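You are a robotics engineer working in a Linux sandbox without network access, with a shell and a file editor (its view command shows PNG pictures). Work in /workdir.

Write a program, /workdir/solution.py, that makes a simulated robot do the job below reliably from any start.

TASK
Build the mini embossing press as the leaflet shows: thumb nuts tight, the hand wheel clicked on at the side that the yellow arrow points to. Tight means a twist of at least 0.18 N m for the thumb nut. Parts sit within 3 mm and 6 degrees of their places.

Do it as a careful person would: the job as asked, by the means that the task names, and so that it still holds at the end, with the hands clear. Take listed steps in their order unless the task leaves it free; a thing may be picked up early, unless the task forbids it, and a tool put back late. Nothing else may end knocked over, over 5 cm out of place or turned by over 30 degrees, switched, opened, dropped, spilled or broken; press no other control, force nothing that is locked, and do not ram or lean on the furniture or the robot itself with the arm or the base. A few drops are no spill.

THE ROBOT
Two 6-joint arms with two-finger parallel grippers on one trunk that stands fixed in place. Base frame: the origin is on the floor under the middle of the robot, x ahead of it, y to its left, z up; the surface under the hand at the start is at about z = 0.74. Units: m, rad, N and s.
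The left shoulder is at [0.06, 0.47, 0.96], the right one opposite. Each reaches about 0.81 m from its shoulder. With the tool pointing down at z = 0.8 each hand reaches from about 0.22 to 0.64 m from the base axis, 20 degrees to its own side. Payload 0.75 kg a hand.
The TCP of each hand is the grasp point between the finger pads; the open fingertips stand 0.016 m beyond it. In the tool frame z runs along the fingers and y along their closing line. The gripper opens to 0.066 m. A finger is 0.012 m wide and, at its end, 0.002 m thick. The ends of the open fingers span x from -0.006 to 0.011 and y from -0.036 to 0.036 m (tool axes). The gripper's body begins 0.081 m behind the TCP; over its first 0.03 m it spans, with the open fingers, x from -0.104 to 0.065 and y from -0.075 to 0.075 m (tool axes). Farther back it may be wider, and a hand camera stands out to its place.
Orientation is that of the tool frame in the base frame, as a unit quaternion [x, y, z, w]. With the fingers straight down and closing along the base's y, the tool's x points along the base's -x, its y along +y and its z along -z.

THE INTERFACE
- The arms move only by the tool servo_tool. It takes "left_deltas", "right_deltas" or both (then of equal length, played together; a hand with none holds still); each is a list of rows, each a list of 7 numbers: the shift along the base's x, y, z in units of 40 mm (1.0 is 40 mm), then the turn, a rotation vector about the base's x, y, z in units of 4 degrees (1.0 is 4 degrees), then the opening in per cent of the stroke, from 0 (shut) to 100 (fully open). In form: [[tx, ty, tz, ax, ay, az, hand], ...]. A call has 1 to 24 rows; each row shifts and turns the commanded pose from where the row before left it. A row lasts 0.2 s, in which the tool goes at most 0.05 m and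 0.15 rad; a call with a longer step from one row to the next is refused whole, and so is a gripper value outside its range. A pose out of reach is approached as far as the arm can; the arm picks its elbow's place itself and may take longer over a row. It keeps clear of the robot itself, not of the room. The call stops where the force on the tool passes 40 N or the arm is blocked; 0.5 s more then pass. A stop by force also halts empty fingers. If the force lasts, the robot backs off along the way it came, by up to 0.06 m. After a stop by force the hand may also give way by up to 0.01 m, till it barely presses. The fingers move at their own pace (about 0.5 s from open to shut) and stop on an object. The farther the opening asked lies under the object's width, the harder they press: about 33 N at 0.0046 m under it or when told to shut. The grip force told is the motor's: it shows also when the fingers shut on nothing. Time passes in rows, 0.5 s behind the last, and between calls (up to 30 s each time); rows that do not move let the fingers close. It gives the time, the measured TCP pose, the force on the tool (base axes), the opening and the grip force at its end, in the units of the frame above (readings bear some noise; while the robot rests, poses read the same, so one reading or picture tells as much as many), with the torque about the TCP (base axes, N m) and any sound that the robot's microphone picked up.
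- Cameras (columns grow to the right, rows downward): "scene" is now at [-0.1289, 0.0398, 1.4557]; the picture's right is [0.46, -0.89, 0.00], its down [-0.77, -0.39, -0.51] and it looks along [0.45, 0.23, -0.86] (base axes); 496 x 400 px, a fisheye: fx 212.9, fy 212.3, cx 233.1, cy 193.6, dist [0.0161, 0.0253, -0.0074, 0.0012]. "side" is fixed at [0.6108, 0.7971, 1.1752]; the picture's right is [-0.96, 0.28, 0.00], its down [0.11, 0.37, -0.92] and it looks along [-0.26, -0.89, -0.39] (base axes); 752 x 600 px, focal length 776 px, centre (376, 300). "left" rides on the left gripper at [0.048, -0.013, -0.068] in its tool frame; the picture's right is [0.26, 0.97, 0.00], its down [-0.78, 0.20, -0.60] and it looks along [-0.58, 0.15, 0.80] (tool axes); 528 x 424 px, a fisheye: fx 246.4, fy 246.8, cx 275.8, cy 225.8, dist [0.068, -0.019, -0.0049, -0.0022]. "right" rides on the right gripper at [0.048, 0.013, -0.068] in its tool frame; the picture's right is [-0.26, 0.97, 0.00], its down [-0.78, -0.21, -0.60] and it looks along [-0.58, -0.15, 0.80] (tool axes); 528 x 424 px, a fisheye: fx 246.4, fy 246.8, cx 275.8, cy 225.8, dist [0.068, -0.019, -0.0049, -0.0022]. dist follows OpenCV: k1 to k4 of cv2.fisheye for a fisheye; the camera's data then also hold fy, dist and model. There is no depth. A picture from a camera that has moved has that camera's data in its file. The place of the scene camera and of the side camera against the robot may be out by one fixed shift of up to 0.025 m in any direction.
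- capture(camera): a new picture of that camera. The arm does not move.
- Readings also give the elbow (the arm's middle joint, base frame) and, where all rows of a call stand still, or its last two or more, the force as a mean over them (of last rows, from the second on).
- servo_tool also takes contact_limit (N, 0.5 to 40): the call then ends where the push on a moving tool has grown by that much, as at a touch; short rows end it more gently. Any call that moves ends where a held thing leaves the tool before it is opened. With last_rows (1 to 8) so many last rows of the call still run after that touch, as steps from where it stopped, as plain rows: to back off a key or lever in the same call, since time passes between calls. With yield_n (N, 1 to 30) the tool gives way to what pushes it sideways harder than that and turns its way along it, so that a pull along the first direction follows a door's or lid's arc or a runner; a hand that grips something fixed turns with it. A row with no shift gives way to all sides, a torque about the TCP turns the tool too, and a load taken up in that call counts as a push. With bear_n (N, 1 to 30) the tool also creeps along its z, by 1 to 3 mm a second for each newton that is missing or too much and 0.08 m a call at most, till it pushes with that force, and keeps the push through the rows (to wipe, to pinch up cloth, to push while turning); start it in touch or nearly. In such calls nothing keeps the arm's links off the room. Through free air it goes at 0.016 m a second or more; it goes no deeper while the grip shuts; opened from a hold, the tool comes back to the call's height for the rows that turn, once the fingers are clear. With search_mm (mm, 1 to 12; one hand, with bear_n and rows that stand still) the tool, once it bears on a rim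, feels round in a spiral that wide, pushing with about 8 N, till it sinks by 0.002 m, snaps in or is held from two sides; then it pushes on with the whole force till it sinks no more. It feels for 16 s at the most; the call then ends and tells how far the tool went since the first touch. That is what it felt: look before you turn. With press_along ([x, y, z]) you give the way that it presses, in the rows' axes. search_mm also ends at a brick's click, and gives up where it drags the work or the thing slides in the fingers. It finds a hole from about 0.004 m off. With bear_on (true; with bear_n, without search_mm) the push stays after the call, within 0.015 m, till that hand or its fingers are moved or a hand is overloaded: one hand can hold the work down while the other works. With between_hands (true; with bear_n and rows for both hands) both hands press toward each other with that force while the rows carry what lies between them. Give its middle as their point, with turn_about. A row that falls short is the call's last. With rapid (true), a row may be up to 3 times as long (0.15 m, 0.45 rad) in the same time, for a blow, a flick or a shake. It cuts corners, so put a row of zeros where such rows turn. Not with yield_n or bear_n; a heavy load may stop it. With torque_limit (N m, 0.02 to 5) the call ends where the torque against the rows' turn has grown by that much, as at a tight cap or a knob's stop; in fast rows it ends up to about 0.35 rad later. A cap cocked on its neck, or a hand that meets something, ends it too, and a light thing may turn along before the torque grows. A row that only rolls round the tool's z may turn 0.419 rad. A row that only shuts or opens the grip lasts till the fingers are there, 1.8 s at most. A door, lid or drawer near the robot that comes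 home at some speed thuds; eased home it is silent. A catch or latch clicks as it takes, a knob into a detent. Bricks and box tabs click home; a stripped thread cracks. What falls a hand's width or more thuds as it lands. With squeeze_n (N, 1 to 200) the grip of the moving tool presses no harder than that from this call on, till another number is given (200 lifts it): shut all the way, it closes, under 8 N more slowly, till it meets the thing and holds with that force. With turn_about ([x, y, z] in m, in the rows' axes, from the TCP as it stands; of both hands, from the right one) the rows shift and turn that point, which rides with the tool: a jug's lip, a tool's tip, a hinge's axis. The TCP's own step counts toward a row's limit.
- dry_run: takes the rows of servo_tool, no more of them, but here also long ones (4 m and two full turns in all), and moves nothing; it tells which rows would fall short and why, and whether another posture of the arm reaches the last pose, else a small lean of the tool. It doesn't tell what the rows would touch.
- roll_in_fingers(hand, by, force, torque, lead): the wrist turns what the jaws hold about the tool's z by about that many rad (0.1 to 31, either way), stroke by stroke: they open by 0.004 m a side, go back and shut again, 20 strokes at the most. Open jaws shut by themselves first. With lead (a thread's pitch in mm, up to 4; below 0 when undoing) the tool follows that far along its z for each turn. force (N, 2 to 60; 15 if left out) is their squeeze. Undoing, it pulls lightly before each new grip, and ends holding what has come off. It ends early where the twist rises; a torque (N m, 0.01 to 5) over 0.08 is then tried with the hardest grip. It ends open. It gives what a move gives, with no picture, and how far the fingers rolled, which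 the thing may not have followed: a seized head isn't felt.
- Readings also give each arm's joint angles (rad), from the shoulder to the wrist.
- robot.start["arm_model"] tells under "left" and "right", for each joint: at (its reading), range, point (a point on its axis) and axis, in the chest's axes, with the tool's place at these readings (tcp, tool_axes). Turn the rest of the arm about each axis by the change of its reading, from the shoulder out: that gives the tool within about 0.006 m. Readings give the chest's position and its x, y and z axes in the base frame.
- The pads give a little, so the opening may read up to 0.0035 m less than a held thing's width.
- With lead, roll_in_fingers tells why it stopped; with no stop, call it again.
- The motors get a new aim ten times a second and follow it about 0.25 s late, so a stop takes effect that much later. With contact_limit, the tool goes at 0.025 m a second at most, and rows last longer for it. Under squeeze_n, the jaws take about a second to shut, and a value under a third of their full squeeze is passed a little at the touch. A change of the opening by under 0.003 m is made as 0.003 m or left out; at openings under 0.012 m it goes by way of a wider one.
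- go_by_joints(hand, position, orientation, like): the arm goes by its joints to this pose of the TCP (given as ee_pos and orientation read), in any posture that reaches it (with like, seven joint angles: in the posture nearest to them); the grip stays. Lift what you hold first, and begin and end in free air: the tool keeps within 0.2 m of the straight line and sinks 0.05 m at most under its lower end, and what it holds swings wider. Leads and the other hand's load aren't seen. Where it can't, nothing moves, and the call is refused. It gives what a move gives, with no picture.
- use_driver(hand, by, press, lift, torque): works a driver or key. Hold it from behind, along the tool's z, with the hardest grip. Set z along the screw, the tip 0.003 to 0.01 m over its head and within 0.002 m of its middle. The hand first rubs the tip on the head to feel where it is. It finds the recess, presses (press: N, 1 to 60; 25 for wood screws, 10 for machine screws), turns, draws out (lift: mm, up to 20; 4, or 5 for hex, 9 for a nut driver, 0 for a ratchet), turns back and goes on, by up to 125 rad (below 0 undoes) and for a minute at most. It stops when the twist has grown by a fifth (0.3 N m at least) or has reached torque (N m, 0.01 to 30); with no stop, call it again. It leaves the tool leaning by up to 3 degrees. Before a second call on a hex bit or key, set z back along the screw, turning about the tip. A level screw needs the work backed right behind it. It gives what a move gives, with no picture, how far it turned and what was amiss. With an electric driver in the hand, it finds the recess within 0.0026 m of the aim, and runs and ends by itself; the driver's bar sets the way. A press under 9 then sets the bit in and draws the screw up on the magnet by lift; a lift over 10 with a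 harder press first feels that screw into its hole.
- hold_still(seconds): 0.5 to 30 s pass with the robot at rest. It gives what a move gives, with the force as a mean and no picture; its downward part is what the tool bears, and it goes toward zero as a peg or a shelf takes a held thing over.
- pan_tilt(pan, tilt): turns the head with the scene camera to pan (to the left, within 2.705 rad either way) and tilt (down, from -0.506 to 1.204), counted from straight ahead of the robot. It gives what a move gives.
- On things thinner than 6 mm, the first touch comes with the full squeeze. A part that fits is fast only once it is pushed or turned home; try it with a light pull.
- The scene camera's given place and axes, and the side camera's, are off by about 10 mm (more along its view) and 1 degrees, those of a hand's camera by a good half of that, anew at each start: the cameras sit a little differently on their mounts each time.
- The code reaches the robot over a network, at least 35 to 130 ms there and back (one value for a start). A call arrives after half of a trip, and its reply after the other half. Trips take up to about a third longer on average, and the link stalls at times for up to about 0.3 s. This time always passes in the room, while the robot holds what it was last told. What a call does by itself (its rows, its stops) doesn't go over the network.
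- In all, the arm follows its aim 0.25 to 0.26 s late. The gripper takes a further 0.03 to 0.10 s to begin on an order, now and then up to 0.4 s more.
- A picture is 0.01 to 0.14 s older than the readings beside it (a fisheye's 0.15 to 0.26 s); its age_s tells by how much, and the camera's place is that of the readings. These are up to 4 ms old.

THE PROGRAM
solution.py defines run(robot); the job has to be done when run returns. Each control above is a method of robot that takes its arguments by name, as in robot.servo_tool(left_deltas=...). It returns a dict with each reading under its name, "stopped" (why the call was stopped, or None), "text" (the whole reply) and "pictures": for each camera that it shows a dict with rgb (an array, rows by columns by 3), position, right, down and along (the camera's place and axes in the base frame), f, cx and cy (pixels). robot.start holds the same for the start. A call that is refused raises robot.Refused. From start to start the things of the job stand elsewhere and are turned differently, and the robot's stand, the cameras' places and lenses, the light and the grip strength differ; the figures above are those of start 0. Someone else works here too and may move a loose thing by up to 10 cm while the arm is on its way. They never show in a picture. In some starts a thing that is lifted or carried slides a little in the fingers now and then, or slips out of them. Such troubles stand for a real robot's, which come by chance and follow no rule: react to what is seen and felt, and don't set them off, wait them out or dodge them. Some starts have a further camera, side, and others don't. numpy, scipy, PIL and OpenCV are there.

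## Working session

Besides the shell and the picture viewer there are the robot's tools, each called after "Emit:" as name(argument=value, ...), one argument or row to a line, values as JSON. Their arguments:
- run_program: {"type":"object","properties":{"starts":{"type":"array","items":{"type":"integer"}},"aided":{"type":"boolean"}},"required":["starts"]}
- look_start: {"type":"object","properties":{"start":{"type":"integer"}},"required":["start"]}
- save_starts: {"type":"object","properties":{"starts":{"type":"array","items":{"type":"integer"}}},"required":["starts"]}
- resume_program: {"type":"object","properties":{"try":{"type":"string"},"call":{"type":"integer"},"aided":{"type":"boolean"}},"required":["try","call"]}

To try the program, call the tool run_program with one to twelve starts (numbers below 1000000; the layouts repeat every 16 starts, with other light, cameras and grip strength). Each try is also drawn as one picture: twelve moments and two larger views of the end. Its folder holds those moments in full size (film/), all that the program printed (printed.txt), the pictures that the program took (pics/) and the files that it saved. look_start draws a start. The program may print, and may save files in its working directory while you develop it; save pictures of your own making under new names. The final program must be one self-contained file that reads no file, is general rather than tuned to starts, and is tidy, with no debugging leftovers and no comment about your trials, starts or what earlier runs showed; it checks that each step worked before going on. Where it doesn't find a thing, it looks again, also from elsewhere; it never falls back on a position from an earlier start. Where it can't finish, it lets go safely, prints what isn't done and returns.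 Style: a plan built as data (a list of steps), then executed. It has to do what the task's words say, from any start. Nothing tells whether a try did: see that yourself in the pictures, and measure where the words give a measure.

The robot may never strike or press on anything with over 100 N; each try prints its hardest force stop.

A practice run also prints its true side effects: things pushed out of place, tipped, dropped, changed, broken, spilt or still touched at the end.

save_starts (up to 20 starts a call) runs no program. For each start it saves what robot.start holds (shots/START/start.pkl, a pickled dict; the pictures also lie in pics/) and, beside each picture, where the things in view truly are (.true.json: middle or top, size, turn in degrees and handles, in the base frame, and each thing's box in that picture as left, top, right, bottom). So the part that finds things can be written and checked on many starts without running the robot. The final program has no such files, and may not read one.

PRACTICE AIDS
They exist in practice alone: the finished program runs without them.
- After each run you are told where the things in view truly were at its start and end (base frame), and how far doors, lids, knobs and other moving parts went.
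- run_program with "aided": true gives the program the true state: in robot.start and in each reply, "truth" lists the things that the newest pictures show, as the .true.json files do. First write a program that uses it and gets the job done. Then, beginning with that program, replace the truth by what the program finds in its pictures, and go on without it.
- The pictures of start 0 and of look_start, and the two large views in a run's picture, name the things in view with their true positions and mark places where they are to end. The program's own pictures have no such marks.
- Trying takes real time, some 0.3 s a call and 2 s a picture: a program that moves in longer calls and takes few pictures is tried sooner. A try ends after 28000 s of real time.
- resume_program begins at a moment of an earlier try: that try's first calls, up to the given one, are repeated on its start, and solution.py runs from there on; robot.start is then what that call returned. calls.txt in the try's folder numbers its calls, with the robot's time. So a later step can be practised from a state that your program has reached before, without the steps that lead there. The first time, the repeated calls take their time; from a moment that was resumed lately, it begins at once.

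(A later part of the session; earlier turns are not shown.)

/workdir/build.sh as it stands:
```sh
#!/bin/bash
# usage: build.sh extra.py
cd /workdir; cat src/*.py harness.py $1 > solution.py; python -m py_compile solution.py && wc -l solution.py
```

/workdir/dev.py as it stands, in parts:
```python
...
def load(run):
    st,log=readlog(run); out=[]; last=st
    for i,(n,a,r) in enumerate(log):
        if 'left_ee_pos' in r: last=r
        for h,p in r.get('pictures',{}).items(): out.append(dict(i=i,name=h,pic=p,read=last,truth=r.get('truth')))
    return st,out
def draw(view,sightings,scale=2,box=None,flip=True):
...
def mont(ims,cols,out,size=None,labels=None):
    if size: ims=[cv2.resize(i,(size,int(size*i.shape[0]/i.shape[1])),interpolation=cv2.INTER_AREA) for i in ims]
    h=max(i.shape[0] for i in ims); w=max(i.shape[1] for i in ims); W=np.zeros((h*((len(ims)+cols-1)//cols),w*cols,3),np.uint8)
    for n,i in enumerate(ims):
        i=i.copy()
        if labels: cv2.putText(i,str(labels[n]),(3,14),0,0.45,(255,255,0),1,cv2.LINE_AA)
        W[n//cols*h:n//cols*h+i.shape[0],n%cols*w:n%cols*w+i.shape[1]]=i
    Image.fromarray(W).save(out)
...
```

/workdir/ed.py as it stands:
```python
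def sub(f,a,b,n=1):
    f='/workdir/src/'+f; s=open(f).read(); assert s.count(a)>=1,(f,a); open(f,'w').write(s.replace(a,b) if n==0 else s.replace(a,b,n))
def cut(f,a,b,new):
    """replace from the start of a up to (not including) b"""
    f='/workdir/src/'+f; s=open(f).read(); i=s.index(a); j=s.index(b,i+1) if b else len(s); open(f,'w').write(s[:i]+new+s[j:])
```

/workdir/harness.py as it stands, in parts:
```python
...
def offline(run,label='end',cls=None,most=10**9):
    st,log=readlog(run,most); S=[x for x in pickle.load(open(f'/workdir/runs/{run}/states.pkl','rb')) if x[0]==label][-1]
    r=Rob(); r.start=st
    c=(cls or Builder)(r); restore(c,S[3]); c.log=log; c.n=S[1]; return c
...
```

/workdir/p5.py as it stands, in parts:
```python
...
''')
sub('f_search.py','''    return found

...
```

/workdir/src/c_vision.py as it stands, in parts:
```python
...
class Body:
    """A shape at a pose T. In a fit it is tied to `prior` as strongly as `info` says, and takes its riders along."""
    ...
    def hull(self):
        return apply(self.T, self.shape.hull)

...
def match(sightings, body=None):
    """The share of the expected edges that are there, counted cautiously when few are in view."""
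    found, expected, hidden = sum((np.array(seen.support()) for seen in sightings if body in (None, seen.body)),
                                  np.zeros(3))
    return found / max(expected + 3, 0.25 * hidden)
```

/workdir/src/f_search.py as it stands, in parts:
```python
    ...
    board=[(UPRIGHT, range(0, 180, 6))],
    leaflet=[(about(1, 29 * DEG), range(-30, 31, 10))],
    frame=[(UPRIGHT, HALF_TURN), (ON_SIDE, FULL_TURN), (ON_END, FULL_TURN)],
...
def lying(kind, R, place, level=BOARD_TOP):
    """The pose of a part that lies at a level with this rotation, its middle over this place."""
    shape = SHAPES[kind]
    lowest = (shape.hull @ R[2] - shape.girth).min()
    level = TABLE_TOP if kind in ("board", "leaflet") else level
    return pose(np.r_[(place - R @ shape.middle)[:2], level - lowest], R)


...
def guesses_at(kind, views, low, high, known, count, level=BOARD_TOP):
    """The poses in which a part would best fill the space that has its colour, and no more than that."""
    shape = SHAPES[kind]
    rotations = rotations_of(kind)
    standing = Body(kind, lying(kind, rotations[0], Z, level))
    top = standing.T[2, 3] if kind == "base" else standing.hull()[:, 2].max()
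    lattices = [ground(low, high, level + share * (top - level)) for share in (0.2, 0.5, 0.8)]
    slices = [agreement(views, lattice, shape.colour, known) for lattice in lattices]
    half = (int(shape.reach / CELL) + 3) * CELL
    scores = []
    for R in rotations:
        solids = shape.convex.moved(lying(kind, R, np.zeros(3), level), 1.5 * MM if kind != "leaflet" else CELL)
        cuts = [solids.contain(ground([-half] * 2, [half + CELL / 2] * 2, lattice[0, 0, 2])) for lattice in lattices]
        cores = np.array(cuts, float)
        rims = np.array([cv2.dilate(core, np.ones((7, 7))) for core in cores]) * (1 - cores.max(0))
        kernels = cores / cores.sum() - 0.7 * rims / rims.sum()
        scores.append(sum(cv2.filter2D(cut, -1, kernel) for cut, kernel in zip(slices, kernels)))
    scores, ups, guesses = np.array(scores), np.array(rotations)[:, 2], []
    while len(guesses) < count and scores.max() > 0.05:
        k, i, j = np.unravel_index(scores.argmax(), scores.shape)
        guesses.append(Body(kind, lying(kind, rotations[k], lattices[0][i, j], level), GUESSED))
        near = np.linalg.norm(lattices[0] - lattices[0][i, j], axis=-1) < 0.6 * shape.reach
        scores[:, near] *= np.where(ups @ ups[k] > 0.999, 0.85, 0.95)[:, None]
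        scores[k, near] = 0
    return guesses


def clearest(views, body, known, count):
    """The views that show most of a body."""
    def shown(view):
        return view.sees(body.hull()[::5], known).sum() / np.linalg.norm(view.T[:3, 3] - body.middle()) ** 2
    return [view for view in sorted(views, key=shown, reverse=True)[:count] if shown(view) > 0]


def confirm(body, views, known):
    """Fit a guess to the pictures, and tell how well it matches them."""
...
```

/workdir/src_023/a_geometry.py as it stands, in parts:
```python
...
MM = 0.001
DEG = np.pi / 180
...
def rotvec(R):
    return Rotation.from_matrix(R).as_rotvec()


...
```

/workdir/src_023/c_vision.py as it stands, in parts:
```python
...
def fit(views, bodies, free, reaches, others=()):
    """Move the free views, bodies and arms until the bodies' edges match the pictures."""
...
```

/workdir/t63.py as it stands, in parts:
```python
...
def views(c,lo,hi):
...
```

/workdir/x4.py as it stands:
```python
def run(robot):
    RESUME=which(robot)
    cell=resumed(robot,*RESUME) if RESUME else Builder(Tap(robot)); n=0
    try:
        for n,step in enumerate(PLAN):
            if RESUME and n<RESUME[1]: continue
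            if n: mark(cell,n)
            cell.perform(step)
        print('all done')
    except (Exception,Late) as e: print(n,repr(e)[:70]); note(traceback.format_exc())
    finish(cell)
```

```bash
cd /workdir; export OMP_NUM_THREADS=1; sleep 200; cat o1.txt; ./build.sh x4.py; python dry.py 023_start54:1 | cut -c1-600
```

```text
start50 lea 0.91/2|fra 0.94/1|fra 0.94/2|bri 0.92/3|bed 0.90/1|bed 0.96/0|whe 0.89/1|nut 0.96/1|nut 0.95/1|nut 0.94/1|nut 0.94/2|blo 0.73/2|blo 0.73/2|rub 0.90/2|ste 0.85/1
start57 lea 0.95/3|fra 0.96/1|fra 0.93/2|bri 0.89/6 OFF9000|bed 0.93/2|bed 0.80/1|whe 0.92/2|nut 0.95/1|nut 0.95/1|nut 0.95/1|nut 0.94/2|blo 0.82/2|blo 0.82/2|rub 0.87/3|ste 0.88/1
start58 leaflet MISSING 0.25|fra 0.93/1|fra 0.92/1|bri 0.89/3|bed 0.94/1 OFF647|bed 0.98/0|whe 0.89/2|nut 0.94/1|nut 0.93/1|nut 0.92/1|nut 0.92/3|blo 0.90/2|blo 0.69/3|rub 0.91/2|ste 0.84/1
start59 leaflet MISSING 0.27|fra 0.86/1|fra 0.85/1|bri 0.87/5|bed 0.97/1|bed 0.94/1|whe 0.95/1|nut 0.95/1|nut 0.94/1|nut 0.92/1|nut 0.87/1|blo 0.84/2|blo 0.76/2|rub 0.87/3|ste 0.82/1
start60 lea 0.88/2|fra 0.93/1|fra 0.94/2|bri 0.90/5|bed 0.90/1|bed 0.89/1|whe 0.89/2|nut 0.95/1|nut 0.94/1|nut 0.92/1|nut 0.91/1|blo 0.84/2|blo 0.78/2|rub 0.90/3|ste 0.80/1
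start62 lea 0.94/1|fra 0.91/1|fra 0.94/2|bri 0.91/5|bed 0.96/2|bed 0.94/1|whe 0.94/2|nut 0.94/1|nut 0.94/1|nut 0.94/1|nut 0.93/2|blo 0.89/2|blo 0.87/2|rub 0.92/3|ste 0.86/1
start63 lea 0.81/2 OFF117|fra 0.96/1|fra 0.93/1|bri 0.87/3|bed 0.94/1|bed 0.89/2|whe 0.88/2|nut 0.94/1|nut 0.93/1|nut 0.92/1|nut 0.90/3|blo 0.78/2|blo 0.68/2|rub 0.85/3|ste 0.87/1
start53 lea 0.78/1|fra 0.95/1|fra 0.95/2|bri 0.85/4|bed 0.91/2|bed 0.88/1|whe 0.90/2|nut 0.95/1|nut 0.94/1|nut 0.94/2|nut 0.92/2|blo 0.71/1|blo 0.64/2|rub 0.84/3|ste 0.78/1
2580 solution.py
023_start54 bas:[-104.  -32.]['nut', 'nut'];[-104.  -32.]['nut'];[-104.  -32.][]|fra:l24 0.4|fra:l12 0.2|rub:l0 0.2|bed:r6 2.1|bed:l18 0.4|blo:l24 1.2|blo:l36 3.9;l42 1.6|ste:r10 0.1|bri:r6 0.6|nut:r0 0.5|nut:r0 0.5|nut:l0 0.4|nut:l0 0.3|whe:r6 0.2;braceTrue t=1099 180
```

```bash
cd /workdir; export OMP_NUM_THREADS=1; cat > t71.py <<'E'
from dev import *
for f in sorted(glob.glob('runs/02[13]_*/states.pkl')):
    S=pickle.load(open(f,'rb'))[0][3]; B=[T for k,T,c in S['things'] if k=='board'][0]
    print(f[5:16],np.round(B[:2,3],2),[(np.round(T[:3,3],3).tolist(),np.round(rotvec(T[:3,:3])/DEG).tolist()) for k,T,c in S['things'] if k in('leaflet')])
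E
python t71.py; cat > t72.py <<'E'
from t63 import *
run=sys.argv[1]; n=[s for s in pickle.load(open(f'runs/{run}/states.pkl','rb')) if s[0]==1][0][1]
c=offline(run,1,None,n); V=views(c,0,n); known=[t for t in c.things if t.kind in('base','cradles')]; R=[]
for g in guesses_at('leaflet',V,c.low+[.3,0],c.high+[.3,0],known,14):
    T=g.T; q=confirm(g,V,known); R.append((q,g)); print(np.round(T[:3,3],3),np.round(rotvec(T[:3,:3])/DEG),'->',np.round(g.T[:3,3],3),np.round(rotvec(g.T[:3,:3])/DEG),round(q,2))
q,g=max(R,key=lambda r:r[0]); W=clearest(V,g,known,4); S=fit(W,[g],[g],(2,),known)
mont([draw(v,S,1) for v in W],2,'v/a.png',None,[f'{v.i} {match([s for s in S if s.view is v]):.2f}' for v in W])
E
python t72.py 023_start58
```

```text
021_start34 [ 0.5  -0.07] [([0.766, -0.084, 0.746], [-5.0, 30.0, 18.0])]
021_start35 [ 0.45 -0.07] [([0.708, -0.066, 0.745], [4.0, 29.0, -16.0])]
021_start36 [0.45 0.03] [([0.712, 0.062, 0.745], [-3.0, 29.0, 10.0])]
021_start37 [0.5  0.08] [([0.728, 0.068, 0.745], [1.0, 29.0, -3.0])]
021_start38 [0.45 0.03] [([0.705, 0.028, 0.744], [1.0, 29.0, -5.0])]
021_start39 [0.45 0.04] [([0.7, 0.024, 0.745], [-1.0, 30.0, 5.0])]
021_start40 [ 0.4  -0.07] [([0.622, -0.026, 0.746], [3.0, 30.0, -12.0])]
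021_start42 [0.39 0.04] [([0.638, -0.024, 0.745], [-3.0, 30.0, 10.0])]
021_start45 [ 0.45 -0.07] [([0.711, -0.046, 0.746], [2.0, 29.0, -7.0])]
023_start48 [0.45 0.03] [([0.69, -0.066, 0.745], [-4.0, 29.0, 14.0])]
023_start49 [0.46 0.08] [([0.698, 0.016, 0.746], [-4.0, 29.0, 14.0])]
023_start50 [ 0.5  -0.07] [([0.766, -0.085, 0.746], [-5.0, 29.0, 18.0])]
023_start51 [ 0.45 -0.07] [([0.707, -0.066, 0.745], [4.0, 29.0, -16.0])]
023_start53 [0.5  0.08] [([0.728, 0.067, 0.745], [1.0, 29.0, -3.0])]
023_start54 [0.45 0.03] [([0.707, 0.028, 0.745], [1.0, 29.0, -5.0])]
023_start57 [0.45 0.03] [([0.72, 0.018, 0.745], [-3.0, 29.0, 11.0])]
023_start58 [0.39 0.03] [([0.67, -0.198, 0.745], [-2.0, 23.0, 10.0])]
023_start59 [ 0.4  -0.12] []
023_start60 [0.45 0.03] [([0.702, 0.003, 0.745], [4.0, 29.0, -14.0])]
023_start62 [0.45 0.08] [([0.7, -0.017, 0.745], [1.0, 29.0, -5.0])]
023_start63 [ 0.45 -0.12] [([0.728, 0.098, 0.744], [2.0, 28.0, -10.0])]
[ 0.58 -0.04  0.74] [-3. 29. 10.] -> [ 0.57 -0.04  0.74] [-10.  39.  -2.] 0.24
[ 0.75 -0.05  0.74] [-3. 29. 10.] -> [ 0.76 -0.04  0.72] [-1. 31. 17.] 0.24
[ 0.61 -0.18  0.74] [  3.  29. -10.] -> [ 0.66 -0.2   0.74] [ 4. 36. 13.] 0.25
[ 0.59 -0.05  0.74] [-5. 29. 20.] -> [ 0.59 -0.05  0.77] [ 2. 31. 28.] 0.21
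[0.55 0.12 0.74] [-3. 29. 10.] -> [0.55 0.13 0.76] [ 8. 41.  7.] 0.19
[ 0.43 -0.1   0.74] [-8. 28. 29.] -> [ 0.45 -0.1   0.74] [-3. 24. 33.] 0.06
[0.72 0.11 0.74] [-3. 29. 10.] -> [0.71 0.12 0.74] [-8. 32.  3.] 0.1
[ 0.77 -0.2   0.74] [-3. 29. 10.] -> [ 0.76 -0.2   0.74] [-2. 34. 12.] 0.13
[ 0.63 -0.15  0.74] [  8.  28. -29.] -> [ 0.62 -0.15  0.74] [  2.  29. -33.] 0.11
[ 0.74 -0.04  0.74] [ 0. 29.  0.] -> [ 0.73 -0.03  0.75] [ 3. 42. -5.] 0.18
[ 0.43 -0.11  0.74] [-3. 29. 10.] -> [ 0.43 -0.09  0.75] [ 3. 27.  6.] 0.12
[ 0.59 -0.07  0.74] [-8. 28. 29.] -> [ 0.59 -0.07  0.75] [-2. 23. 33.] 0.14
[ 0.8  -0.39  0.74] [ 0. 29.  0.] -> [ 0.8  -0.37  0.74] [10. 23.  5.] 0.11
[ 0.62 -0.16  0.74] [  5.  29. -20.] -> [ 0.6  -0.17  0.74] [  8.  18. -19.] 0.1
```

View /workdir/v/a.png

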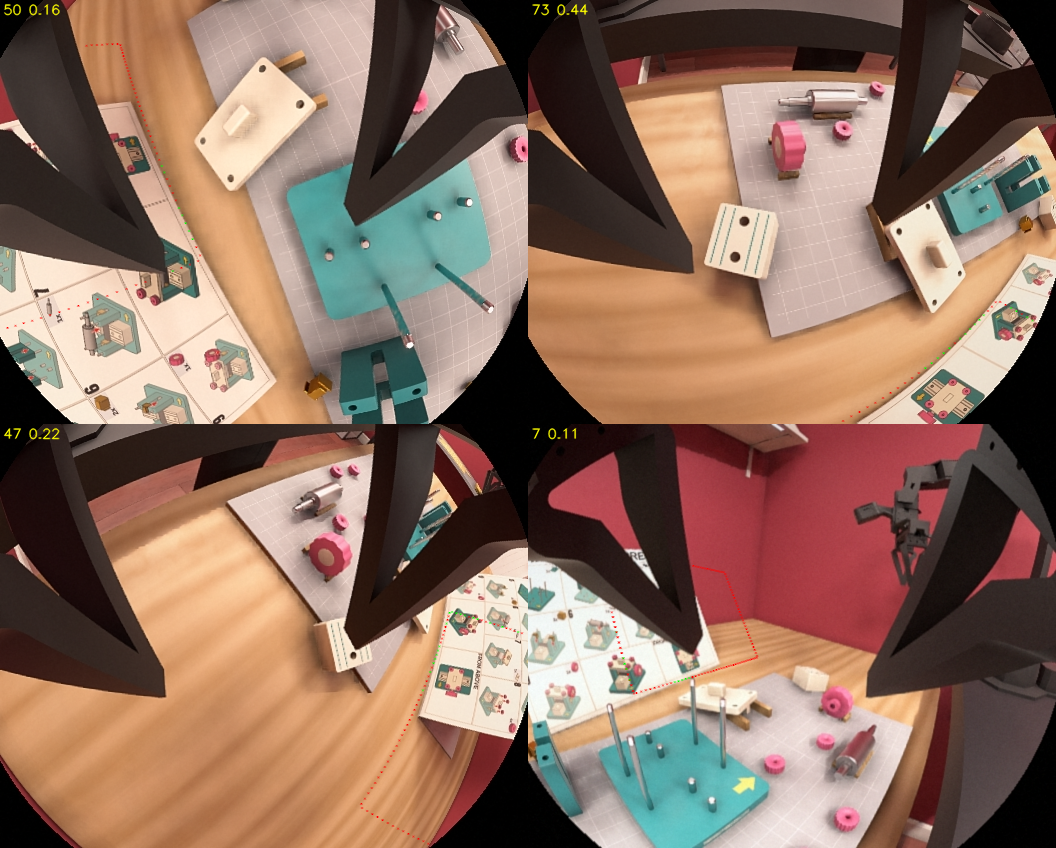

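```bash
cd /workdir; export OMP_NUM_THREADS=1; cat > p6.py <<'E'
from ed import *
sub('f_search.py','''    top = standing.T[2, 3] if kind == "base" else standing.hull()[:, 2].max()
''','''    top = level + 16 * MM if kind in ("base", "leaflet") else Body(kind, lying(kind, rotations[0], Z, level)).hull()[:, 2].max()
''')
sub('f_search.py','''    standing = Body(kind, lying(kind, rotations[0], Z, level))
''','')
sub('f_search.py','range(-30, 31, 10)','range(-28, 29, 4)')
E
python p6.py; cat > t73.py <<'E'
from t63 import *
for run in sys.argv[1:]:
    n=[s for s in pickle.load(open(f'runs/{run}/states.pkl','rb')) if s[0]==1][0][1]
    c=offline(run,1,None,n); V=views(c,0,n); known=[t for t in c.things if t.kind in('base','cradles')]; R=[]
    for g in guesses_at('leaflet',V,c.low+[.3,0],c.high+[.3,0],known,14): R.append((confirm(g,V,known),g))
    q,g=max(R,key=lambda r:r[0]); print(run,np.round(g.T[:3,3],3).tolist(),np.round(rotvec(g.T[:3,:3])/DEG),np.round([r[0] for r in R],2),flush=True)
E
python t73.py 023_start{58,59,63,48,49,50} & python t73.py 023_start{51,53,54,57,60,62}; wait
```

```text
023_start51 [0.707, -0.065, 0.745] [  4.  29. -16.] [0.95 0.43 0.95 0.56 0.1  0.45 0.16 0.95 0.55 0.07 0.2  0.43 0.56 0.12]
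023_start58 [0.639, -0.026, 0.746] [-3. 30. 10.] [0.97 0.97 0.21 0.52 0.61 0.44 0.1  0.1  0.97 0.07 0.53 0.13 0.2  0.07]
023_start53 [0.727, 0.067, 0.745] [ 1. 30. -3.] [0.78 0.78 0.45 0.45 0.3  0.69 0.45 0.37 0.1  0.45 0.1  0.3  0.37 0.51]
023_start59 [0.626, -0.205, 0.745] [-1. 30.  5.] [0.97 0.98 0.47 0.07 0.4  0.06 0.21 0.47 0.92 0.1  0.23 0.34 0.17 0.4 ]
023_start54 [0.706, 0.028, 0.746] [ 1. 29. -5.] [0.92 0.92 0.51 0.48 0.27 0.36 0.08 0.48 0.92 0.36 0.52 0.11 0.27 0.11]
023_start63 [0.707, -0.017, 0.745] [  3.  29. -10.] [0.8  0.8  0.19 0.48 0.12 0.21 0.48 0.1  0.8  0.16 0.19 0.14 0.16 0.08]
023_start57 [0.719, 0.018, 0.746] [-3. 29. 11.] [0.95 0.95 0.45 0.52 0.3  0.95 0.53 0.45 0.24 0.38 0.46 0.16 0.37 0.45]
023_start48 [0.69, -0.066, 0.745] [-4. 29. 14.] [0.84 0.84 0.39 0.54 0.53 0.41 0.84 0.05 0.24 0.28 0.38 0.23 0.06 0.15]
023_start60 [0.701, 0.003, 0.745] [  4.  30. -14.] [0.87 0.88 0.45 0.39 0.3  0.39 0.88 0.46 0.29 0.33 0.19 0.45 0.15 0.34]
023_start49 [0.697, 0.015, 0.746] [-4. 30. 14.] [0.98 0.98 0.54 0.54 0.38 0.52 0.22 0.54 0.39 0.98 0.23 0.24 0.38 0.52]
023_start62 [0.7, -0.017, 0.745] [ 1. 29. -5.] [0.94 0.94 0.41 0.51 0.34 0.21 0.41 0.94 0.35 0.24 0.51 0.26 0.14 0.27]
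023_start50 [0.766, -0.085, 0.746] [-5. 29. 18.] [0.91 0.91 0.48 0.46 0.32 0.42 0.91 0.32 0.12 0.46 0.32 0.91 0.17 0.48]
```

```bash
cd /workdir; export OMP_NUM_THREADS=1; ./build.sh x4.py
```

```text
2579 solution.py
```

Emit:
run_program(
  starts=[64,65,68,69,70,71,72,73,75,76,77,79],
)

```text
start 64: the program ran to its end; ended at 2145 s after 960 calls; force stops 4, the hardest at 40 N; side effects: none; picture: runs/024_start64/film.png
truly, at the start (base frame, m): side frame middle [0.535, 0.155, 0.788], turned -90.0 degrees; bearing block middle [0.461, 0.317, 0.761], turned 95.0 degrees; feed bed middle [0.622, 0.309, 0.764], turned 84.0 degrees; side frame middle [0.535, 0.213, 0.788], turned -90.0 degrees; bearing block middle [0.6, 0.108, 0.761], turned -11.0 degrees; feed bed middle [0.581, -0.26, 0.766], turned -155.0 degrees; rubber roller middle [0.349, 0.225, 0.765], turned 4.0 degrees; steel roller middle [0.349, -0.165, 0.765], turned 4.0 degrees; top bridge middle [0.551, -0.118, 0.774], turned -155.0 degrees; thumb nut middle [0.292, 0.07, 0.756], turned -156.0 degrees; thumb nut middle [0.306, -0.012, 0.756], turned -18.0 degrees; thumb nut middle [0.435, -0.095, 0.756], turned -90.0 degrees; thumb nut middle [0.443, -0.148, 0.756], turned -143.0 degrees; hand wheel middle [0.425, -0.239, 0.775], turned 15.0 degrees; grey project board middle [0.45, 0.03, 0.753], turned -90.0 degrees; press base middle [0.485, 0.03, 0.805], turned -90.0 degrees
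truly, at the end (base frame, m): side frame middle [0.387, -0.05, 0.804], turned -84.0 degrees; bearing block middle [0.387, -0.05, 0.803], turned -84.0 degrees; feed bed middle [0.333, -0.007, 0.782], turned 97.0 degrees; side frame middle [0.376, 0.046, 0.804], turned -84.0 degrees; feed bed middle [0.431, 0.004, 0.782], turned -84.0 degrees; rubber roller middle [0.381, -0.001, 0.785], turned 15.0 degrees; steel roller middle [0.383, -0.011, 0.822], turned 6.0 degrees; top bridge middle [0.382, -0.001, 0.851], turned -84.0 degrees; thumb nut middle [0.35, 0.043, 0.86], turned -147.0 degrees; thumb nut middle [0.414, -0.046, 0.86], turned -172.0 degrees; thumb nut middle [0.404, 0.049, 0.86], turned -119.0 degrees; thumb nut middle [0.361, -0.052, 0.86], turned 18.0 degrees; hand wheel middle [0.39, -0.078, 0.822], turned 7.0 degrees
all done

start 65: the program ran to its end; ended at 1951 s after 859 calls; force stops 0; side effects: none; picture: runs/024_start65/film.png
truly, at the start (base frame, m): side frame middle [0.535, 0.205, 0.788], turned -90.0 degrees; bearing block middle [0.294, 0.089, 0.761], turned 90.0 degrees; feed bed middle [0.51, 0.399, 0.766], turned -25.0 degrees; side frame middle [0.535, 0.263, 0.788], turned -90.0 degrees; bearing block middle [0.559, 0.319, 0.761], turned -81.0 degrees; feed bed middle [0.514, -0.199, 0.766], turned 25.0 degrees; rubber roller middle [0.349, 0.275, 0.765], turned 4.0 degrees; steel roller middle [0.349, -0.116, 0.765], turned 4.0 degrees; top bridge middle [0.535, -0.08, 0.774], turned -90.0 degrees; thumb nut middle [0.393, 0.214, 0.756], turned 82.0 degrees; thumb nut middle [0.34, 0.045, 0.756], turned -90.0 degrees; thumb nut middle [0.447, -0.054, 0.756], turned 149.0 degrees; thumb nut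 middle [0.436, -0.138, 0.756], turned 165.0 degrees; hand wheel middle [0.425, -0.189, 0.775], turned 14.0 degrees; grey project board middle [0.45, 0.08, 0.753], turned -90.0 degrees; press base middle [0.485, 0.08, 0.805], turned -90.0 degrees
truly, at the end (base frame, m): side frame middle [0.409, 0.145, 0.804], turned -95.0 degrees; bearing block middle [0.4, 0.049, 0.803], turned 85.0 degrees; feed bed middle [0.453, 0.093, 0.782], turned 85.0 degrees; side frame middle [0.4, 0.049, 0.804], turned -95.0 degrees; bearing block middle [0.409, 0.146, 0.803], turned 85.0 degrees; feed bed middle [0.356, 0.102, 0.782], turned 85.0 degrees; rubber roller middle [0.405, 0.098, 0.785], turned -4.0 degrees; steel roller middle [0.404, 0.088, 0.822], turned -4.0 degrees; top bridge middle [0.405, 0.098, 0.851], turned -95.0 degrees; thumb nut middle [0.373, 0.052, 0.86], turned 66.0 degrees; thumb nut middle [0.427, 0.047, 0.86], turned 34.0 degrees; thumb nut middle [0.436, 0.142, 0.86], turned 96.0 degrees; thumb nut middle [0.382, 0.147, 0.86], turned 21.0 degrees; hand wheel middle [0.398, 0.021, 0.822], turned -5.0 degrees; press base middle [0.404, 0.097, 0.805], turned -95.0 degrees; grey project board middle [0.45, 0.08, 0.753], turned -90.0 degrees
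all done

start 68: the program ran to its end; ended at 2064 s after 873 calls; force stops 1, the hardest at 40 N; side effects: none; picture: runs/024_start68/film.png
truly, at the start (base frame, m): side frame middle [0.535, 0.155, 0.788], turned -90.0 degrees; bearing block middle [0.631, 0.049, 0.75], turned 73.0 degrees; feed bed middle [0.492, 0.348, 0.766], turned 113.0 degrees; side frame middle [0.535, 0.213, 0.788], turned -90.0 degrees; bearing block middle [0.596, 0.27, 0.761], turned -42.0 degrees; feed bed middle [0.55, -0.29, 0.766], turned 94.0 degrees; rubber roller middle [0.349, 0.225, 0.765], turned 4.0 degrees; steel roller middle [0.349, -0.166, 0.765], turned 4.0 degrees; top bridge middle [0.577, -0.159, 0.771], turned -115.0 degrees; thumb nut middle [0.314, 0.11, 0.756], turned -54.0 degrees; thumb nut middle [0.294, 0.048, 0.756], turned 34.0 degrees; thumb nut middle [0.435, -0.095, 0.756], turned -90.0 degrees; thumb nut middle [0.412, -0.182, 0.756], turned 38.0 degrees; hand wheel middle [0.425, -0.239, 0.775], turned 15.0 degrees; grey project board middle [0.45, 0.03, 0.753], turned -90.0 degrees; press base middle [0.485, 0.03, 0.805], turned -90.0 degrees
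truly, at the end (base frame, m): side frame middle [0.427, 0.067, 0.804], turned -96.0 degrees; bearing block middle [0.405, 0.134, 0.759], turned 0.0 degrees; feed bed middle [0.469, 0.013, 0.782], turned -96.0 degrees; side frame middle [0.415, -0.03, 0.804], turned -96.0 degrees; bearing block middle [0.416, -0.03, 0.803], turned -96.0 degrees; feed bed middle [0.372, 0.023, 0.782], turned 84.0 degrees; rubber roller middle [0.421, 0.019, 0.785], turned -6.0 degrees; steel roller middle [0.348, -0.165, 0.765], turned 4.0 degrees; top bridge middle [0.578, -0.159, 0.771], turned -114.0 degrees; thumb nut middle [0.314, 0.11, 0.756], turned -54.0 degrees; thumb nut middle [0.294, 0.048, 0.756], turned 34.0 degrees; thumb nut middle [0.435, -0.095, 0.756], turned -90.0 degrees; thumb nut middle [0.412, -0.182, 0.756], turned 38.0 degrees; hand wheel middle [0.425, -0.239, 0.776], turned -41.0 degrees; press base middle [0.421, 0.018, 0.805], turned -96.0 degrees; grey project board middle [0.45, 0.03, 0.753], turned -90.0 degrees
8 Trouble('the block is not where it should be')

start 69: the program ran to its end; ended at 2064 s after 949 calls; force stops 0; side effects: none; picture: runs/024_start69/film.png
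truly, at the start (base frame, m): side frame middle [0.585, 0.205, 0.788], turned -90.0 degrees; bearing block middle [0.513, 0.437, 0.752], turned 97.0 degrees; feed bed middle [0.604, 0.321, 0.766], turned 96.0 degrees; side frame middle [0.585, 0.263, 0.788], turned -90.0 degrees; bearing block middle [0.456, 0.341, 0.761], turned 75.0 degrees; feed bed middle [0.622, -0.22, 0.766], turned 25.0 degrees; rubber roller middle [0.399, 0.275, 0.765], turned 4.0 degrees; steel roller middle [0.399, -0.115, 0.765], turned 4.0 degrees; top bridge middle [0.585, -0.08, 0.774], turned -90.0 degrees; thumb nut middle [0.36, 0.134, 0.756], turned -157.0 degrees; thumb nut middle [0.366, 0.019, 0.756], turned 170.0 degrees; thumb nut middle [0.493, -0.029, 0.756], turned -104.0 degrees; thumb nut middle [0.479, -0.137, 0.756], turned 2.0 degrees; hand wheel middle [0.475, -0.189, 0.775], turned 15.0 degrees; grey project board middle [0.5, 0.08, 0.753], turned -90.0 degrees; press base middle [0.535, 0.08, 0.805], turned -90.0 degrees
truly, at the end (base frame, m): side frame middle [0.433, 0.165, 0.804], turned -91.0 degrees; bearing block middle [0.433, 0.165, 0.805], turned 89.0 degrees; feed bed middle [0.482, 0.115, 0.782], turned -91.0 degrees; side frame middle [0.432, 0.068, 0.804], turned -91.0 degrees; bearing block middle [0.431, 0.068, 0.803], turned -91.0 degrees; feed bed middle [0.383, 0.118, 0.782], turned 89.0 degrees; rubber roller middle [0.433, 0.117, 0.785], turned -10.0 degrees; steel roller middle [0.432, 0.106, 0.823], turned 0.0 degrees; top bridge middle [0.433, 0.117, 0.851], turned -91.0 degrees; thumb nut middle [0.458, 0.068, 0.86], turned 179.0 degrees; thumb nut middle [0.404, 0.069, 0.86], turned -145.0 degrees; thumb nut middle [0.461, 0.164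, 0.861], turned -157.0 degrees; thumb nut middle [0.407, 0.165, 0.861], turned 104.0 degrees; hand wheel middle [0.431, 0.039, 0.823], turned 1.0 degrees; press base middle [0.432, 0.116, 0.805], turned -91.0 degrees; grey project board middle [0.499, 0.081, 0.753], turned -90.0 degrees
all done

start 70: the program ran to its end; ended at 2005 s after 907 calls; force stops 0; side effects: none; picture: runs/024_start70/film.png
truly, at the start (base frame, m): side frame middle [0.535, 0.155, 0.788], turned -90.0 degrees; bearing block middle [0.627, 0.043, 0.753], turned 98.0 degrees; feed bed middle [0.625, 0.263, 0.764], turned -89.0 degrees; side frame middle [0.535, 0.213, 0.788], turned -90.0 degrees; bearing block middle [0.468, 0.323, 0.761], turned -103.0 degrees; feed bed middle [0.547, -0.324, 0.763], turned -126.0 degrees; rubber roller middle [0.349, 0.225, 0.765], turned 4.0 degrees; steel roller middle [0.349, -0.165, 0.765], turned 4.0 degrees; top bridge middle [0.544, -0.201, 0.771], turned -178.0 degrees; thumb nut middle [0.297, 0.12, 0.756], turned 70.0 degrees; thumb nut middle [0.313, 0.01, 0.756], turned -32.0 degrees; thumb nut middle [0.459, -0.084, 0.756], turned -173.0 degrees; thumb nut middle [0.405, -0.134, 0.756], turned 139.0 degrees; hand wheel middle [0.425, -0.239, 0.775], turned 15.0 degrees; grey project board middle [0.45, 0.03, 0.753], turned -90.0 degrees; press base middle [0.485, 0.03, 0.805], turned -90.0 degrees
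truly, at the end (base frame, m): side frame middle [0.374, 0.045, 0.804], turned -92.0 degrees; bearing block middle [0.374, 0.045, 0.803], turned 88.0 degrees; feed bed middle [0.323, -0.002, 0.782], turned -91.0 degrees; side frame middle [0.37, -0.052, 0.804], turned -92.0 degrees; bearing block middle [0.37, -0.053, 0.803], turned 88.0 degrees; feed bed middle [0.421, -0.006, 0.782], turned -92.0 degrees; rubber roller middle [0.372, -0.002, 0.785], turned 153.0 degrees; steel roller middle [0.372, -0.013, 0.822], turned -2.0 degrees; top bridge middle [0.372, -0.004, 0.851], turned 88.0 degrees; thumb nut middle [0.347, 0.045, 0.86], turned -136.0 degrees; thumb nut middle [0.401, 0.043, 0.86], turned -154.0 degrees; thumb nut middle [0.343, -0.051, 0.86], turned 52.0 degrees; thumb nut middle [0.397, -0.053, 0.86], turned -101.0 degrees; hand wheel middle [0.369, -0.08, 0.822], turned 177.0 degrees; press base middle [0.372, -0.004, 0.805], turned -92.0 degrees; grey project board middle [0.45, 0.03, 0.753], turned -90.0 degrees
all done

start 71: the program ran to its end; ended at 2448 s after 1156 calls; force stops 0; side effects: none; picture: runs/024_start71/film.png
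truly, at the start (base frame, m): side frame middle [0.535, 0.155, 0.788], turned -90.0 degrees; bearing block middle [0.512, 0.292, 0.761], turned -71.0 degrees; feed bed middle [0.572, 0.3, 0.766], turned -82.0 degrees; side frame middle [0.535, 0.213, 0.788], turned -90.0 degrees; bearing block middle [0.527, 0.39, 0.75], turned 4.0 degrees; feed bed middle [0.515, -0.284, 0.766], turned 85.0 degrees; rubber roller middle [0.349, 0.225, 0.765], turned 4.0 degrees; steel roller middle [0.349, -0.166, 0.765], turned 4.0 degrees; top bridge middle [0.603, -0.156, 0.769], turned -93.0 degrees; thumb nut middle [0.304, 0.015, 0.756], turned -112.0 degrees; thumb nut middle [0.33, -0.056, 0.756], turned 32.0 degrees; thumb nut middle [0.435, -0.095, 0.756], turned -90.0 degrees; thumb nut middle [0.414, -0.145, 0.756], turned -14.0 degrees; hand wheel middle [0.425, -0.239, 0.775], turned 15.0 degrees; press base middle [0.485, 0.03, 0.805], turned -90.0 degrees; grey project board middle [0.45, 0.03, 0.753], turned -90.0 degrees
truly, at the end (base frame, m): side frame middle [0.37, 0.064, 0.804], turned -96.0 degrees; bearing block middle [0.359, -0.032, 0.803], turned 83.0 degrees; feed bed middle [0.413, 0.01, 0.782], turned -97.0 degrees; side frame middle [0.359, -0.032, 0.804], turned -97.0 degrees; bearing block middle [0.37, 0.064, 0.805], turned -96.0 degrees; feed bed middle [0.316, 0.021, 0.782], turned 84.0 degrees; rubber roller middle [0.365, 0.017, 0.785], turned -13.0 degrees; steel roller middle [0.364, 0.006, 0.823], turned -5.0 degrees; top bridge middle [0.365, 0.016, 0.851], turned -96.0 degrees; thumb nut middle [0.344, 0.066, 0.861], turned -175.0 degrees; thumb nut middle [0.397, 0.06, 0.861], turned -134.0 degrees; thumb nut middle [0.387,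 -0.035, 0.86], turned -160.0 degrees; thumb nut middle [0.333, -0.029, 0.86], turned 33.0 degrees; hand wheel middle [0.357, -0.061, 0.823], turned 156.0 degrees; press base middle [0.365, 0.016, 0.805], turned -96.0 degrees; grey project board middle [0.45, 0.031, 0.753], turned -90.0 degrees
all done

start 72: the program ran to its end; ended at 1942 s after 881 calls; force stops 0; side effects: none; picture: runs/024_start72/film.png
truly, at the start (base frame, m): side frame middle [0.485, 0.055, 0.788], turned -90.0 degrees; bearing block middle [0.39, 0.284, 0.752], turned -97.0 degrees; feed bed middle [0.434, 0.179, 0.766], turned 163.0 degrees; side frame middle [0.485, 0.113, 0.788], turned -90.0 degrees; bearing block middle [0.266, 0.02, 0.761], turned 175.0 degrees; feed bed middle [0.385, -0.455, 0.757], turned 120.0 degrees; rubber roller middle [0.299, 0.125, 0.765], turned 4.0 degrees; steel roller middle [0.299, -0.266, 0.765], turned 4.0 degrees; top bridge middle [0.545, -0.353, 0.767], turned 179.0 degrees; thumb nut middle [0.309, 0.036, 0.756], turned -112.0 degrees; thumb nut middle [0.264, -0.146, 0.756], turned -128.0 degrees; thumb nut middle [0.462, -0.228, 0.756], turned -118.0 degrees; thumb nut middle [0.385, -0.255, 0.756], turned -90.0 degrees; hand wheel middle [0.375, -0.339, 0.775], turned 14.0 degrees; press base middle [0.435, -0.07, 0.805], turned -90.0 degrees; grey project board middle [0.4, -0.07, 0.753], turned -90.0 degrees
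truly, at the end (base frame, m): side frame middle [0.382, -0.139, 0.804], turned -91.0 degrees; bearing block middle [0.384, -0.042, 0.803], turned -91.0 degrees; feed bed middle [0.334, -0.091, 0.782], turned 89.0 degrees; side frame middle [0.384, -0.042, 0.804], turned -91.0 degrees; bearing block middle [0.382, -0.14, 0.803], turned -91.0 degrees; feed bed middle [0.431, -0.092, 0.782], turned 89.0 degrees; rubber roller middle [0.383, -0.091, 0.785], turned 179.0 degrees; steel roller middle [0.383, -0.1, 0.822], turned 178.0 degrees; top bridge middle [0.383, -0.091, 0.851], turned 89.0 degrees; thumb nut middle [0.409, -0.14, 0.86], turned 140.0 degrees; thumb nut middle [0.357, -0.043, 0.86], turned -62.0 degrees; thumb nut middle [0.411, -0.044, 0.86], turned 157.0 degrees; thumb nut middle [0.355, -0.138, 0.86], turned 149.0 degrees; hand wheel middle [0.382, -0.167, 0.822], turned 179.0 degrees; press base middle [0.383, -0.091, 0.805], turned -91.0 degrees; grey project board middle [0.4, -0.07, 0.753], turned -90.0 degrees
all done

start 73: the program ran to its end; ended at 1943 s after 860 calls; force stops 0; side effects: none; picture: runs/024_start73/film.png
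truly, at the start (base frame, m): side frame middle [0.535, 0.155, 0.788], turned -90.0 degrees; bearing block middle [0.323, -0.046, 0.761], turned -135.0 degrees; feed bed middle [0.432, 0.274, 0.766], turned 154.0 degrees; side frame middle [0.535, 0.213, 0.788], turned -90.0 degrees; bearing block middle [0.298, 0.108, 0.761], turned -29.0 degrees; feed bed middle [0.497, -0.337, 0.757], turned -12.0 degrees; rubber roller middle [0.349, 0.225, 0.765], turned 4.0 degrees; steel roller middle [0.349, -0.166, 0.765], turned 4.0 degrees; top bridge middle [0.545, -0.176, 0.773], turned 101.0 degrees; thumb nut middle [0.347, 0.139, 0.756], turned -63.0 degrees; thumb nut middle [0.321, 0.01, 0.756], turned 2.0 degrees; thumb nut middle [0.435, -0.095, 0.756], turned -90.0 degrees; thumb nut middle [0.401, -0.169, 0.756], turned -135.0 degrees; hand wheel middle [0.425, -0.239, 0.775], turned 14.0 degrees; grey project board middle [0.45, 0.03, 0.753], turned -90.0 degrees; press base middle [0.485, 0.03, 0.805], turned -90.0 degrees
truly, at the end (base frame, m): side frame middle [0.404, 0.055, 0.804], turned -89.0 degrees; bearing block middle [0.405, -0.042, 0.803], turned -89.0 degrees; feed bed middle [0.453, 0.007, 0.782], turned -89.0 degrees; side frame middle [0.405, -0.042, 0.804], turned -89.0 degrees; bearing block middle [0.404, 0.055, 0.803], turned -89.0 degrees; feed bed middle [0.356, 0.006, 0.782], turned -89.0 degrees; rubber roller middle [0.405, 0.008, 0.785], turned 2.0 degrees; steel roller middle [0.405, -0.003, 0.822], turned 1.0 degrees; top bridge middle [0.405, 0.007, 0.851], turned 91.0 degrees; thumb nut middle [0.377, 0.054, 0.86], turned -164.0 degrees; thumb nut middle [0.431, 0.055, 0.86], turned 9.0 degrees; thumb nut middle [0.432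, -0.041, 0.86], turned 147.0 degrees; thumb nut middle [0.378, -0.042, 0.86], turned -72.0 degrees; hand wheel middle [0.405, -0.07, 0.822], turned 180.0 degrees
all done

start 75: the program ran to its end; ended at 2170 s after 1007 calls; force stops 1, the hardest at 40 N; side effects: none; picture: runs/024_start75/film.png
truly, at the start (base frame, m): side frame middle [0.485, 0.005, 0.788], turned -90.0 degrees; bearing block middle [0.342, 0.09, 0.761], turned 109.0 degrees; feed bed middle [0.417, 0.202, 0.766], turned 26.0 degrees; side frame middle [0.485, 0.063, 0.788], turned -90.0 degrees; bearing block middle [0.491, 0.206, 0.761], turned -161.0 degrees; feed bed middle [0.536, -0.412, 0.766], turned -49.0 degrees; rubber roller middle [0.299, 0.075, 0.765], turned 4.0 degrees; steel roller middle [0.299, -0.315, 0.765], turned 4.0 degrees; top bridge middle [0.485, -0.28, 0.774], turned -90.0 degrees; thumb nut middle [0.296, -0.064, 0.756], turned 51.0 degrees; thumb nut middle [0.279, -0.206, 0.756], turned -75.0 degrees; thumb nut middle [0.36, -0.282, 0.756], turned -166.0 degrees; thumb nut middle [0.418, -0.326, 0.756], turned 79.0 degrees; hand wheel middle [0.375, -0.389, 0.775], turned 14.0 degrees; press base middle [0.435, -0.12, 0.805], turned -90.0 degrees; grey project board middle [0.4, -0.12, 0.753], turned -90.0 degrees
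truly, at the end (base frame, m): side frame middle [0.411, -0.182, 0.804], turned -93.0 degrees; bearing block middle [0.411, -0.183, 0.803], turned 87.0 degrees; feed bed middle [0.365, -0.131, 0.782], turned 87.0 degrees; side frame middle [0.416, -0.086, 0.804], turned -93.0 degrees; bearing block middle [0.416, -0.086, 0.803], turned 87.0 degrees; feed bed middle [0.462, -0.137, 0.782], turned 87.0 degrees; rubber roller middle [0.413, -0.134, 0.785], turned 179.0 degrees; steel roller middle [0.413, -0.144, 0.822], turned 177.0 degrees; top bridge middle [0.413, -0.135, 0.851], turned 87.0 degrees; thumb nut middle [0.444, -0.088, 0.861], turned -109.0 degrees; thumb nut middle [0.39, -0.085, 0.86], turned -15.0 degrees; thumb nut middle [0.438, -0.184, 0.861], turned 152.0 degrees; thumb nut middle [0.384, -0.181, 0.861], turned -66.0 degrees; hand wheel middle [0.409, -0.211, 0.822], turned 177.0 degrees; press base middle [0.414, -0.135, 0.805], turned -93.0 degrees; grey project board middle [0.4, -0.119, 0.753], turned -90.0 degrees
all done

start 76: the program ran to its end; ended at 2035 s after 965 calls; force stops 4, the hardest at 42 N; side effects: none; picture: runs/024_start76/film.png
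truly, at the start (base frame, m): side frame middle [0.535, 0.155, 0.788], turned -90.0 degrees; bearing block middle [0.389, 0.324, 0.761], turned 110.0 degrees; feed bed middle [0.458, 0.338, 0.766], turned -19.0 degrees; side frame middle [0.535, 0.213, 0.788], turned -90.0 degrees; bearing block middle [0.296, 0.247, 0.761], turned -46.0 degrees; feed bed middle [0.403, -0.359, 0.757], turned 51.0 degrees; rubber roller middle [0.349, 0.225, 0.765], turned 4.0 degrees; steel roller middle [0.349, -0.166, 0.765], turned 4.0 degrees; top bridge middle [0.535, -0.13, 0.774], turned -90.0 degrees; thumb nut middle [0.334, 0.1, 0.756], turned 83.0 degrees; thumb nut middle [0.355, -0.071, 0.756], turned -104.0 degrees; thumb nut middle [0.435, -0.095, 0.756], turned -90.0 degrees; thumb nut middle [0.465, -0.159, 0.756], turned 120.0 degrees; hand wheel middle [0.425, -0.239, 0.775], turned 14.0 degrees; press base middle [0.485, 0.03, 0.805], turned -90.0 degrees; grey project board middle [0.45, 0.03, 0.753], turned -90.0 degrees
truly, at the end (base frame, m): side frame middle [0.386, 0.092, 0.804], turned -113.0 degrees; bearing block middle [0.386, 0.093, 0.803], turned 67.0 degrees; feed bed middle [0.411, 0.028, 0.782], turned 67.0 degrees; side frame middle [0.348, 0.003, 0.804], turned -113.0 degrees; bearing block middle [0.348, 0.003, 0.803], turned 67.0 degrees; feed bed middle [0.322, 0.067, 0.782], turned -113.0 degrees; rubber roller middle [0.367, 0.047, 0.785], turned 119.0 degrees; steel roller middle [0.363, 0.039, 0.822], turned 155.0 degrees; top bridge middle [0.367, 0.048, 0.851], turned -113.0 degrees; thumb nut middle [0.361, 0.102, 0.86], turned 144.0 degrees; thumb nut middle [0.373, -0.007, 0.86], turned -26.0 degrees; thumb nut middle [0.323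, 0.014, 0.86], turned 41.0 degrees; thumb nut middle [0.411, 0.081, 0.86], turned -74.0 degrees; hand wheel middle [0.337, -0.023, 0.822], turned -16.0 degrees; press base middle [0.367, 0.048, 0.805], turned -113.0 degrees; grey project board middle [0.45, 0.031, 0.753], turned -90.0 degrees
all done

start 77: the program ran to its end; ended at 1929 s after 928 calls; force stops 0; side effects: none; picture: runs/024_start77/film.png
truly, at the start (base frame, m): side frame middle [0.535, 0.055, 0.788], turned -90.0 degrees; bearing block middle [0.426, 0.192, 0.761], turned -166.0 degrees; feed bed middle [0.527, 0.243, 0.766], turned 22.0 degrees; side frame middle [0.535, 0.113, 0.788], turned -90.0 degrees; bearing block middle [0.342, -0.049, 0.761], turned -74.0 degrees; feed bed middle [0.464, -0.435, 0.757], turned -80.0 degrees; rubber roller middle [0.349, 0.125, 0.765], turned 4.0 degrees; steel roller middle [0.349, -0.266, 0.765], turned 4.0 degrees; top bridge middle [0.573, -0.22, 0.774], turned 124.0 degrees; thumb nut middle [0.292, 0.042, 0.756], turned 172.0 degrees; thumb nut middle [0.297, -0.115, 0.756], turned 87.0 degrees; thumb nut middle [0.458, -0.213, 0.756], turned 107.0 degrees; thumb nut middle [0.435, -0.255, 0.756], turned -90.0 degrees; hand wheel middle [0.425, -0.339, 0.775], turned 14.0 degrees; grey project board middle [0.45, -0.07, 0.753], turned -90.0 degrees; press base middle [0.485, -0.07, 0.805], turned -90.0 degrees
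truly, at the end (base frame, m): side frame middle [0.38, -0.127, 0.804], turned 90.0 degrees; bearing block middle [0.38, -0.03, 0.803], turned 90.0 degrees; feed bed middle [0.332, -0.078, 0.782], turned 90.0 degrees; side frame middle [0.381, -0.03, 0.804], turned -90.0 degrees; bearing block middle [0.38, -0.127, 0.803], turned -90.0 degrees; feed bed middle [0.429, -0.079, 0.782], turned -90.0 degrees; rubber roller middle [0.38, -0.079, 0.785], turned 0.0 degrees; steel roller middle [0.38, -0.088, 0.822], turned 179.0 degrees; top bridge middle [0.38, -0.079, 0.851], turned 90.0 degrees; thumb nut middle [0.354, -0.127, 0.861], turned -122.0 degrees; thumb nut middle [0.408, -0.031, 0.861], turned 1.0 degrees; thumb nut middle [0.408, -0.127, 0.86], turned -149.0 degrees; thumb nut middle [0.354, -0.031, 0.86], turned -62.0 degrees; hand wheel middle [0.38, -0.156, 0.822], turned 179.0 degrees; press base middle [0.381, -0.079, 0.805], turned -90.0 degrees; grey project board middle [0.449, -0.07, 0.753], turned -90.0 degrees
all done

start 79: the program ran to its end; ended at 1953 s after 897 calls; force stops 0; side effects: none; picture: runs/024_start79/film.png
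truly, at the start (base frame, m): side frame middle [0.535, 0.005, 0.788], turned -90.0 degrees; bearing block middle [0.416, 0.175, 0.761], turned 20.0 degrees; feed bed middle [0.514, 0.125, 0.766], turned 28.0 degrees; side frame middle [0.535, 0.063, 0.788], turned -90.0 degrees; bearing block middle [0.41, -0.239, 0.761], turned 174.0 degrees; feed bed middle [0.483, -0.478, 0.763], turned -133.0 degrees; rubber roller middle [0.349, 0.075, 0.765], turned 4.0 degrees; steel roller middle [0.349, -0.316, 0.765], turned 4.0 degrees; top bridge middle [0.608, -0.281, 0.767], turned -116.0 degrees; thumb nut middle [0.319, -0.101, 0.756], turned -123.0 degrees; thumb nut middle [0.276, -0.153, 0.752], turned -89.0 degrees; thumb nut middle [0.451, -0.264, 0.756], turned 88.0 degrees; thumb nut middle [0.455, -0.329, 0.756], turned -49.0 degrees; hand wheel middle [0.425, -0.389, 0.775], turned 14.0 degrees; grey project board middle [0.45, -0.12, 0.753], turned -90.0 degrees; press base middle [0.485, -0.12, 0.805], turned -90.0 degrees
truly, at the end (base frame, m): side frame middle [0.442, -0.183, 0.804], turned -91.0 degrees; bearing block middle [0.444, -0.086, 0.803], turned 89.0 degrees; feed bed middle [0.394, -0.134, 0.782], turned 89.0 degrees; side frame middle [0.444, -0.086, 0.804], turned -91.0 degrees; bearing block middle [0.442, -0.183, 0.803], turned 89.0 degrees; feed bed middle [0.491, -0.136, 0.782], turned -91.0 degrees; rubber roller middle [0.443, -0.135, 0.785], turned -1.0 degrees; steel roller middle [0.443, -0.144, 0.822], turned 0.0 degrees; top bridge middle [0.443, -0.134, 0.851], turned -91.0 degrees; thumb nut middle [0.417, -0.086, 0.86], turned -63.0 degrees; thumb nut middle [0.471, -0.087, 0.86], turned -19.0 degrees; thumb nut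 middle [0.469, -0.183, 0.86], turned -29.0 degrees; thumb nut middle [0.415, -0.182, 0.86], turned 21.0 degrees; hand wheel middle [0.441, -0.211, 0.822], turned 172.0 degrees; press base middle [0.443, -0.135, 0.805], turned -91.0 degrees; grey project board middle [0.45, -0.12, 0.753], turned -90.0 degrees
all done
```

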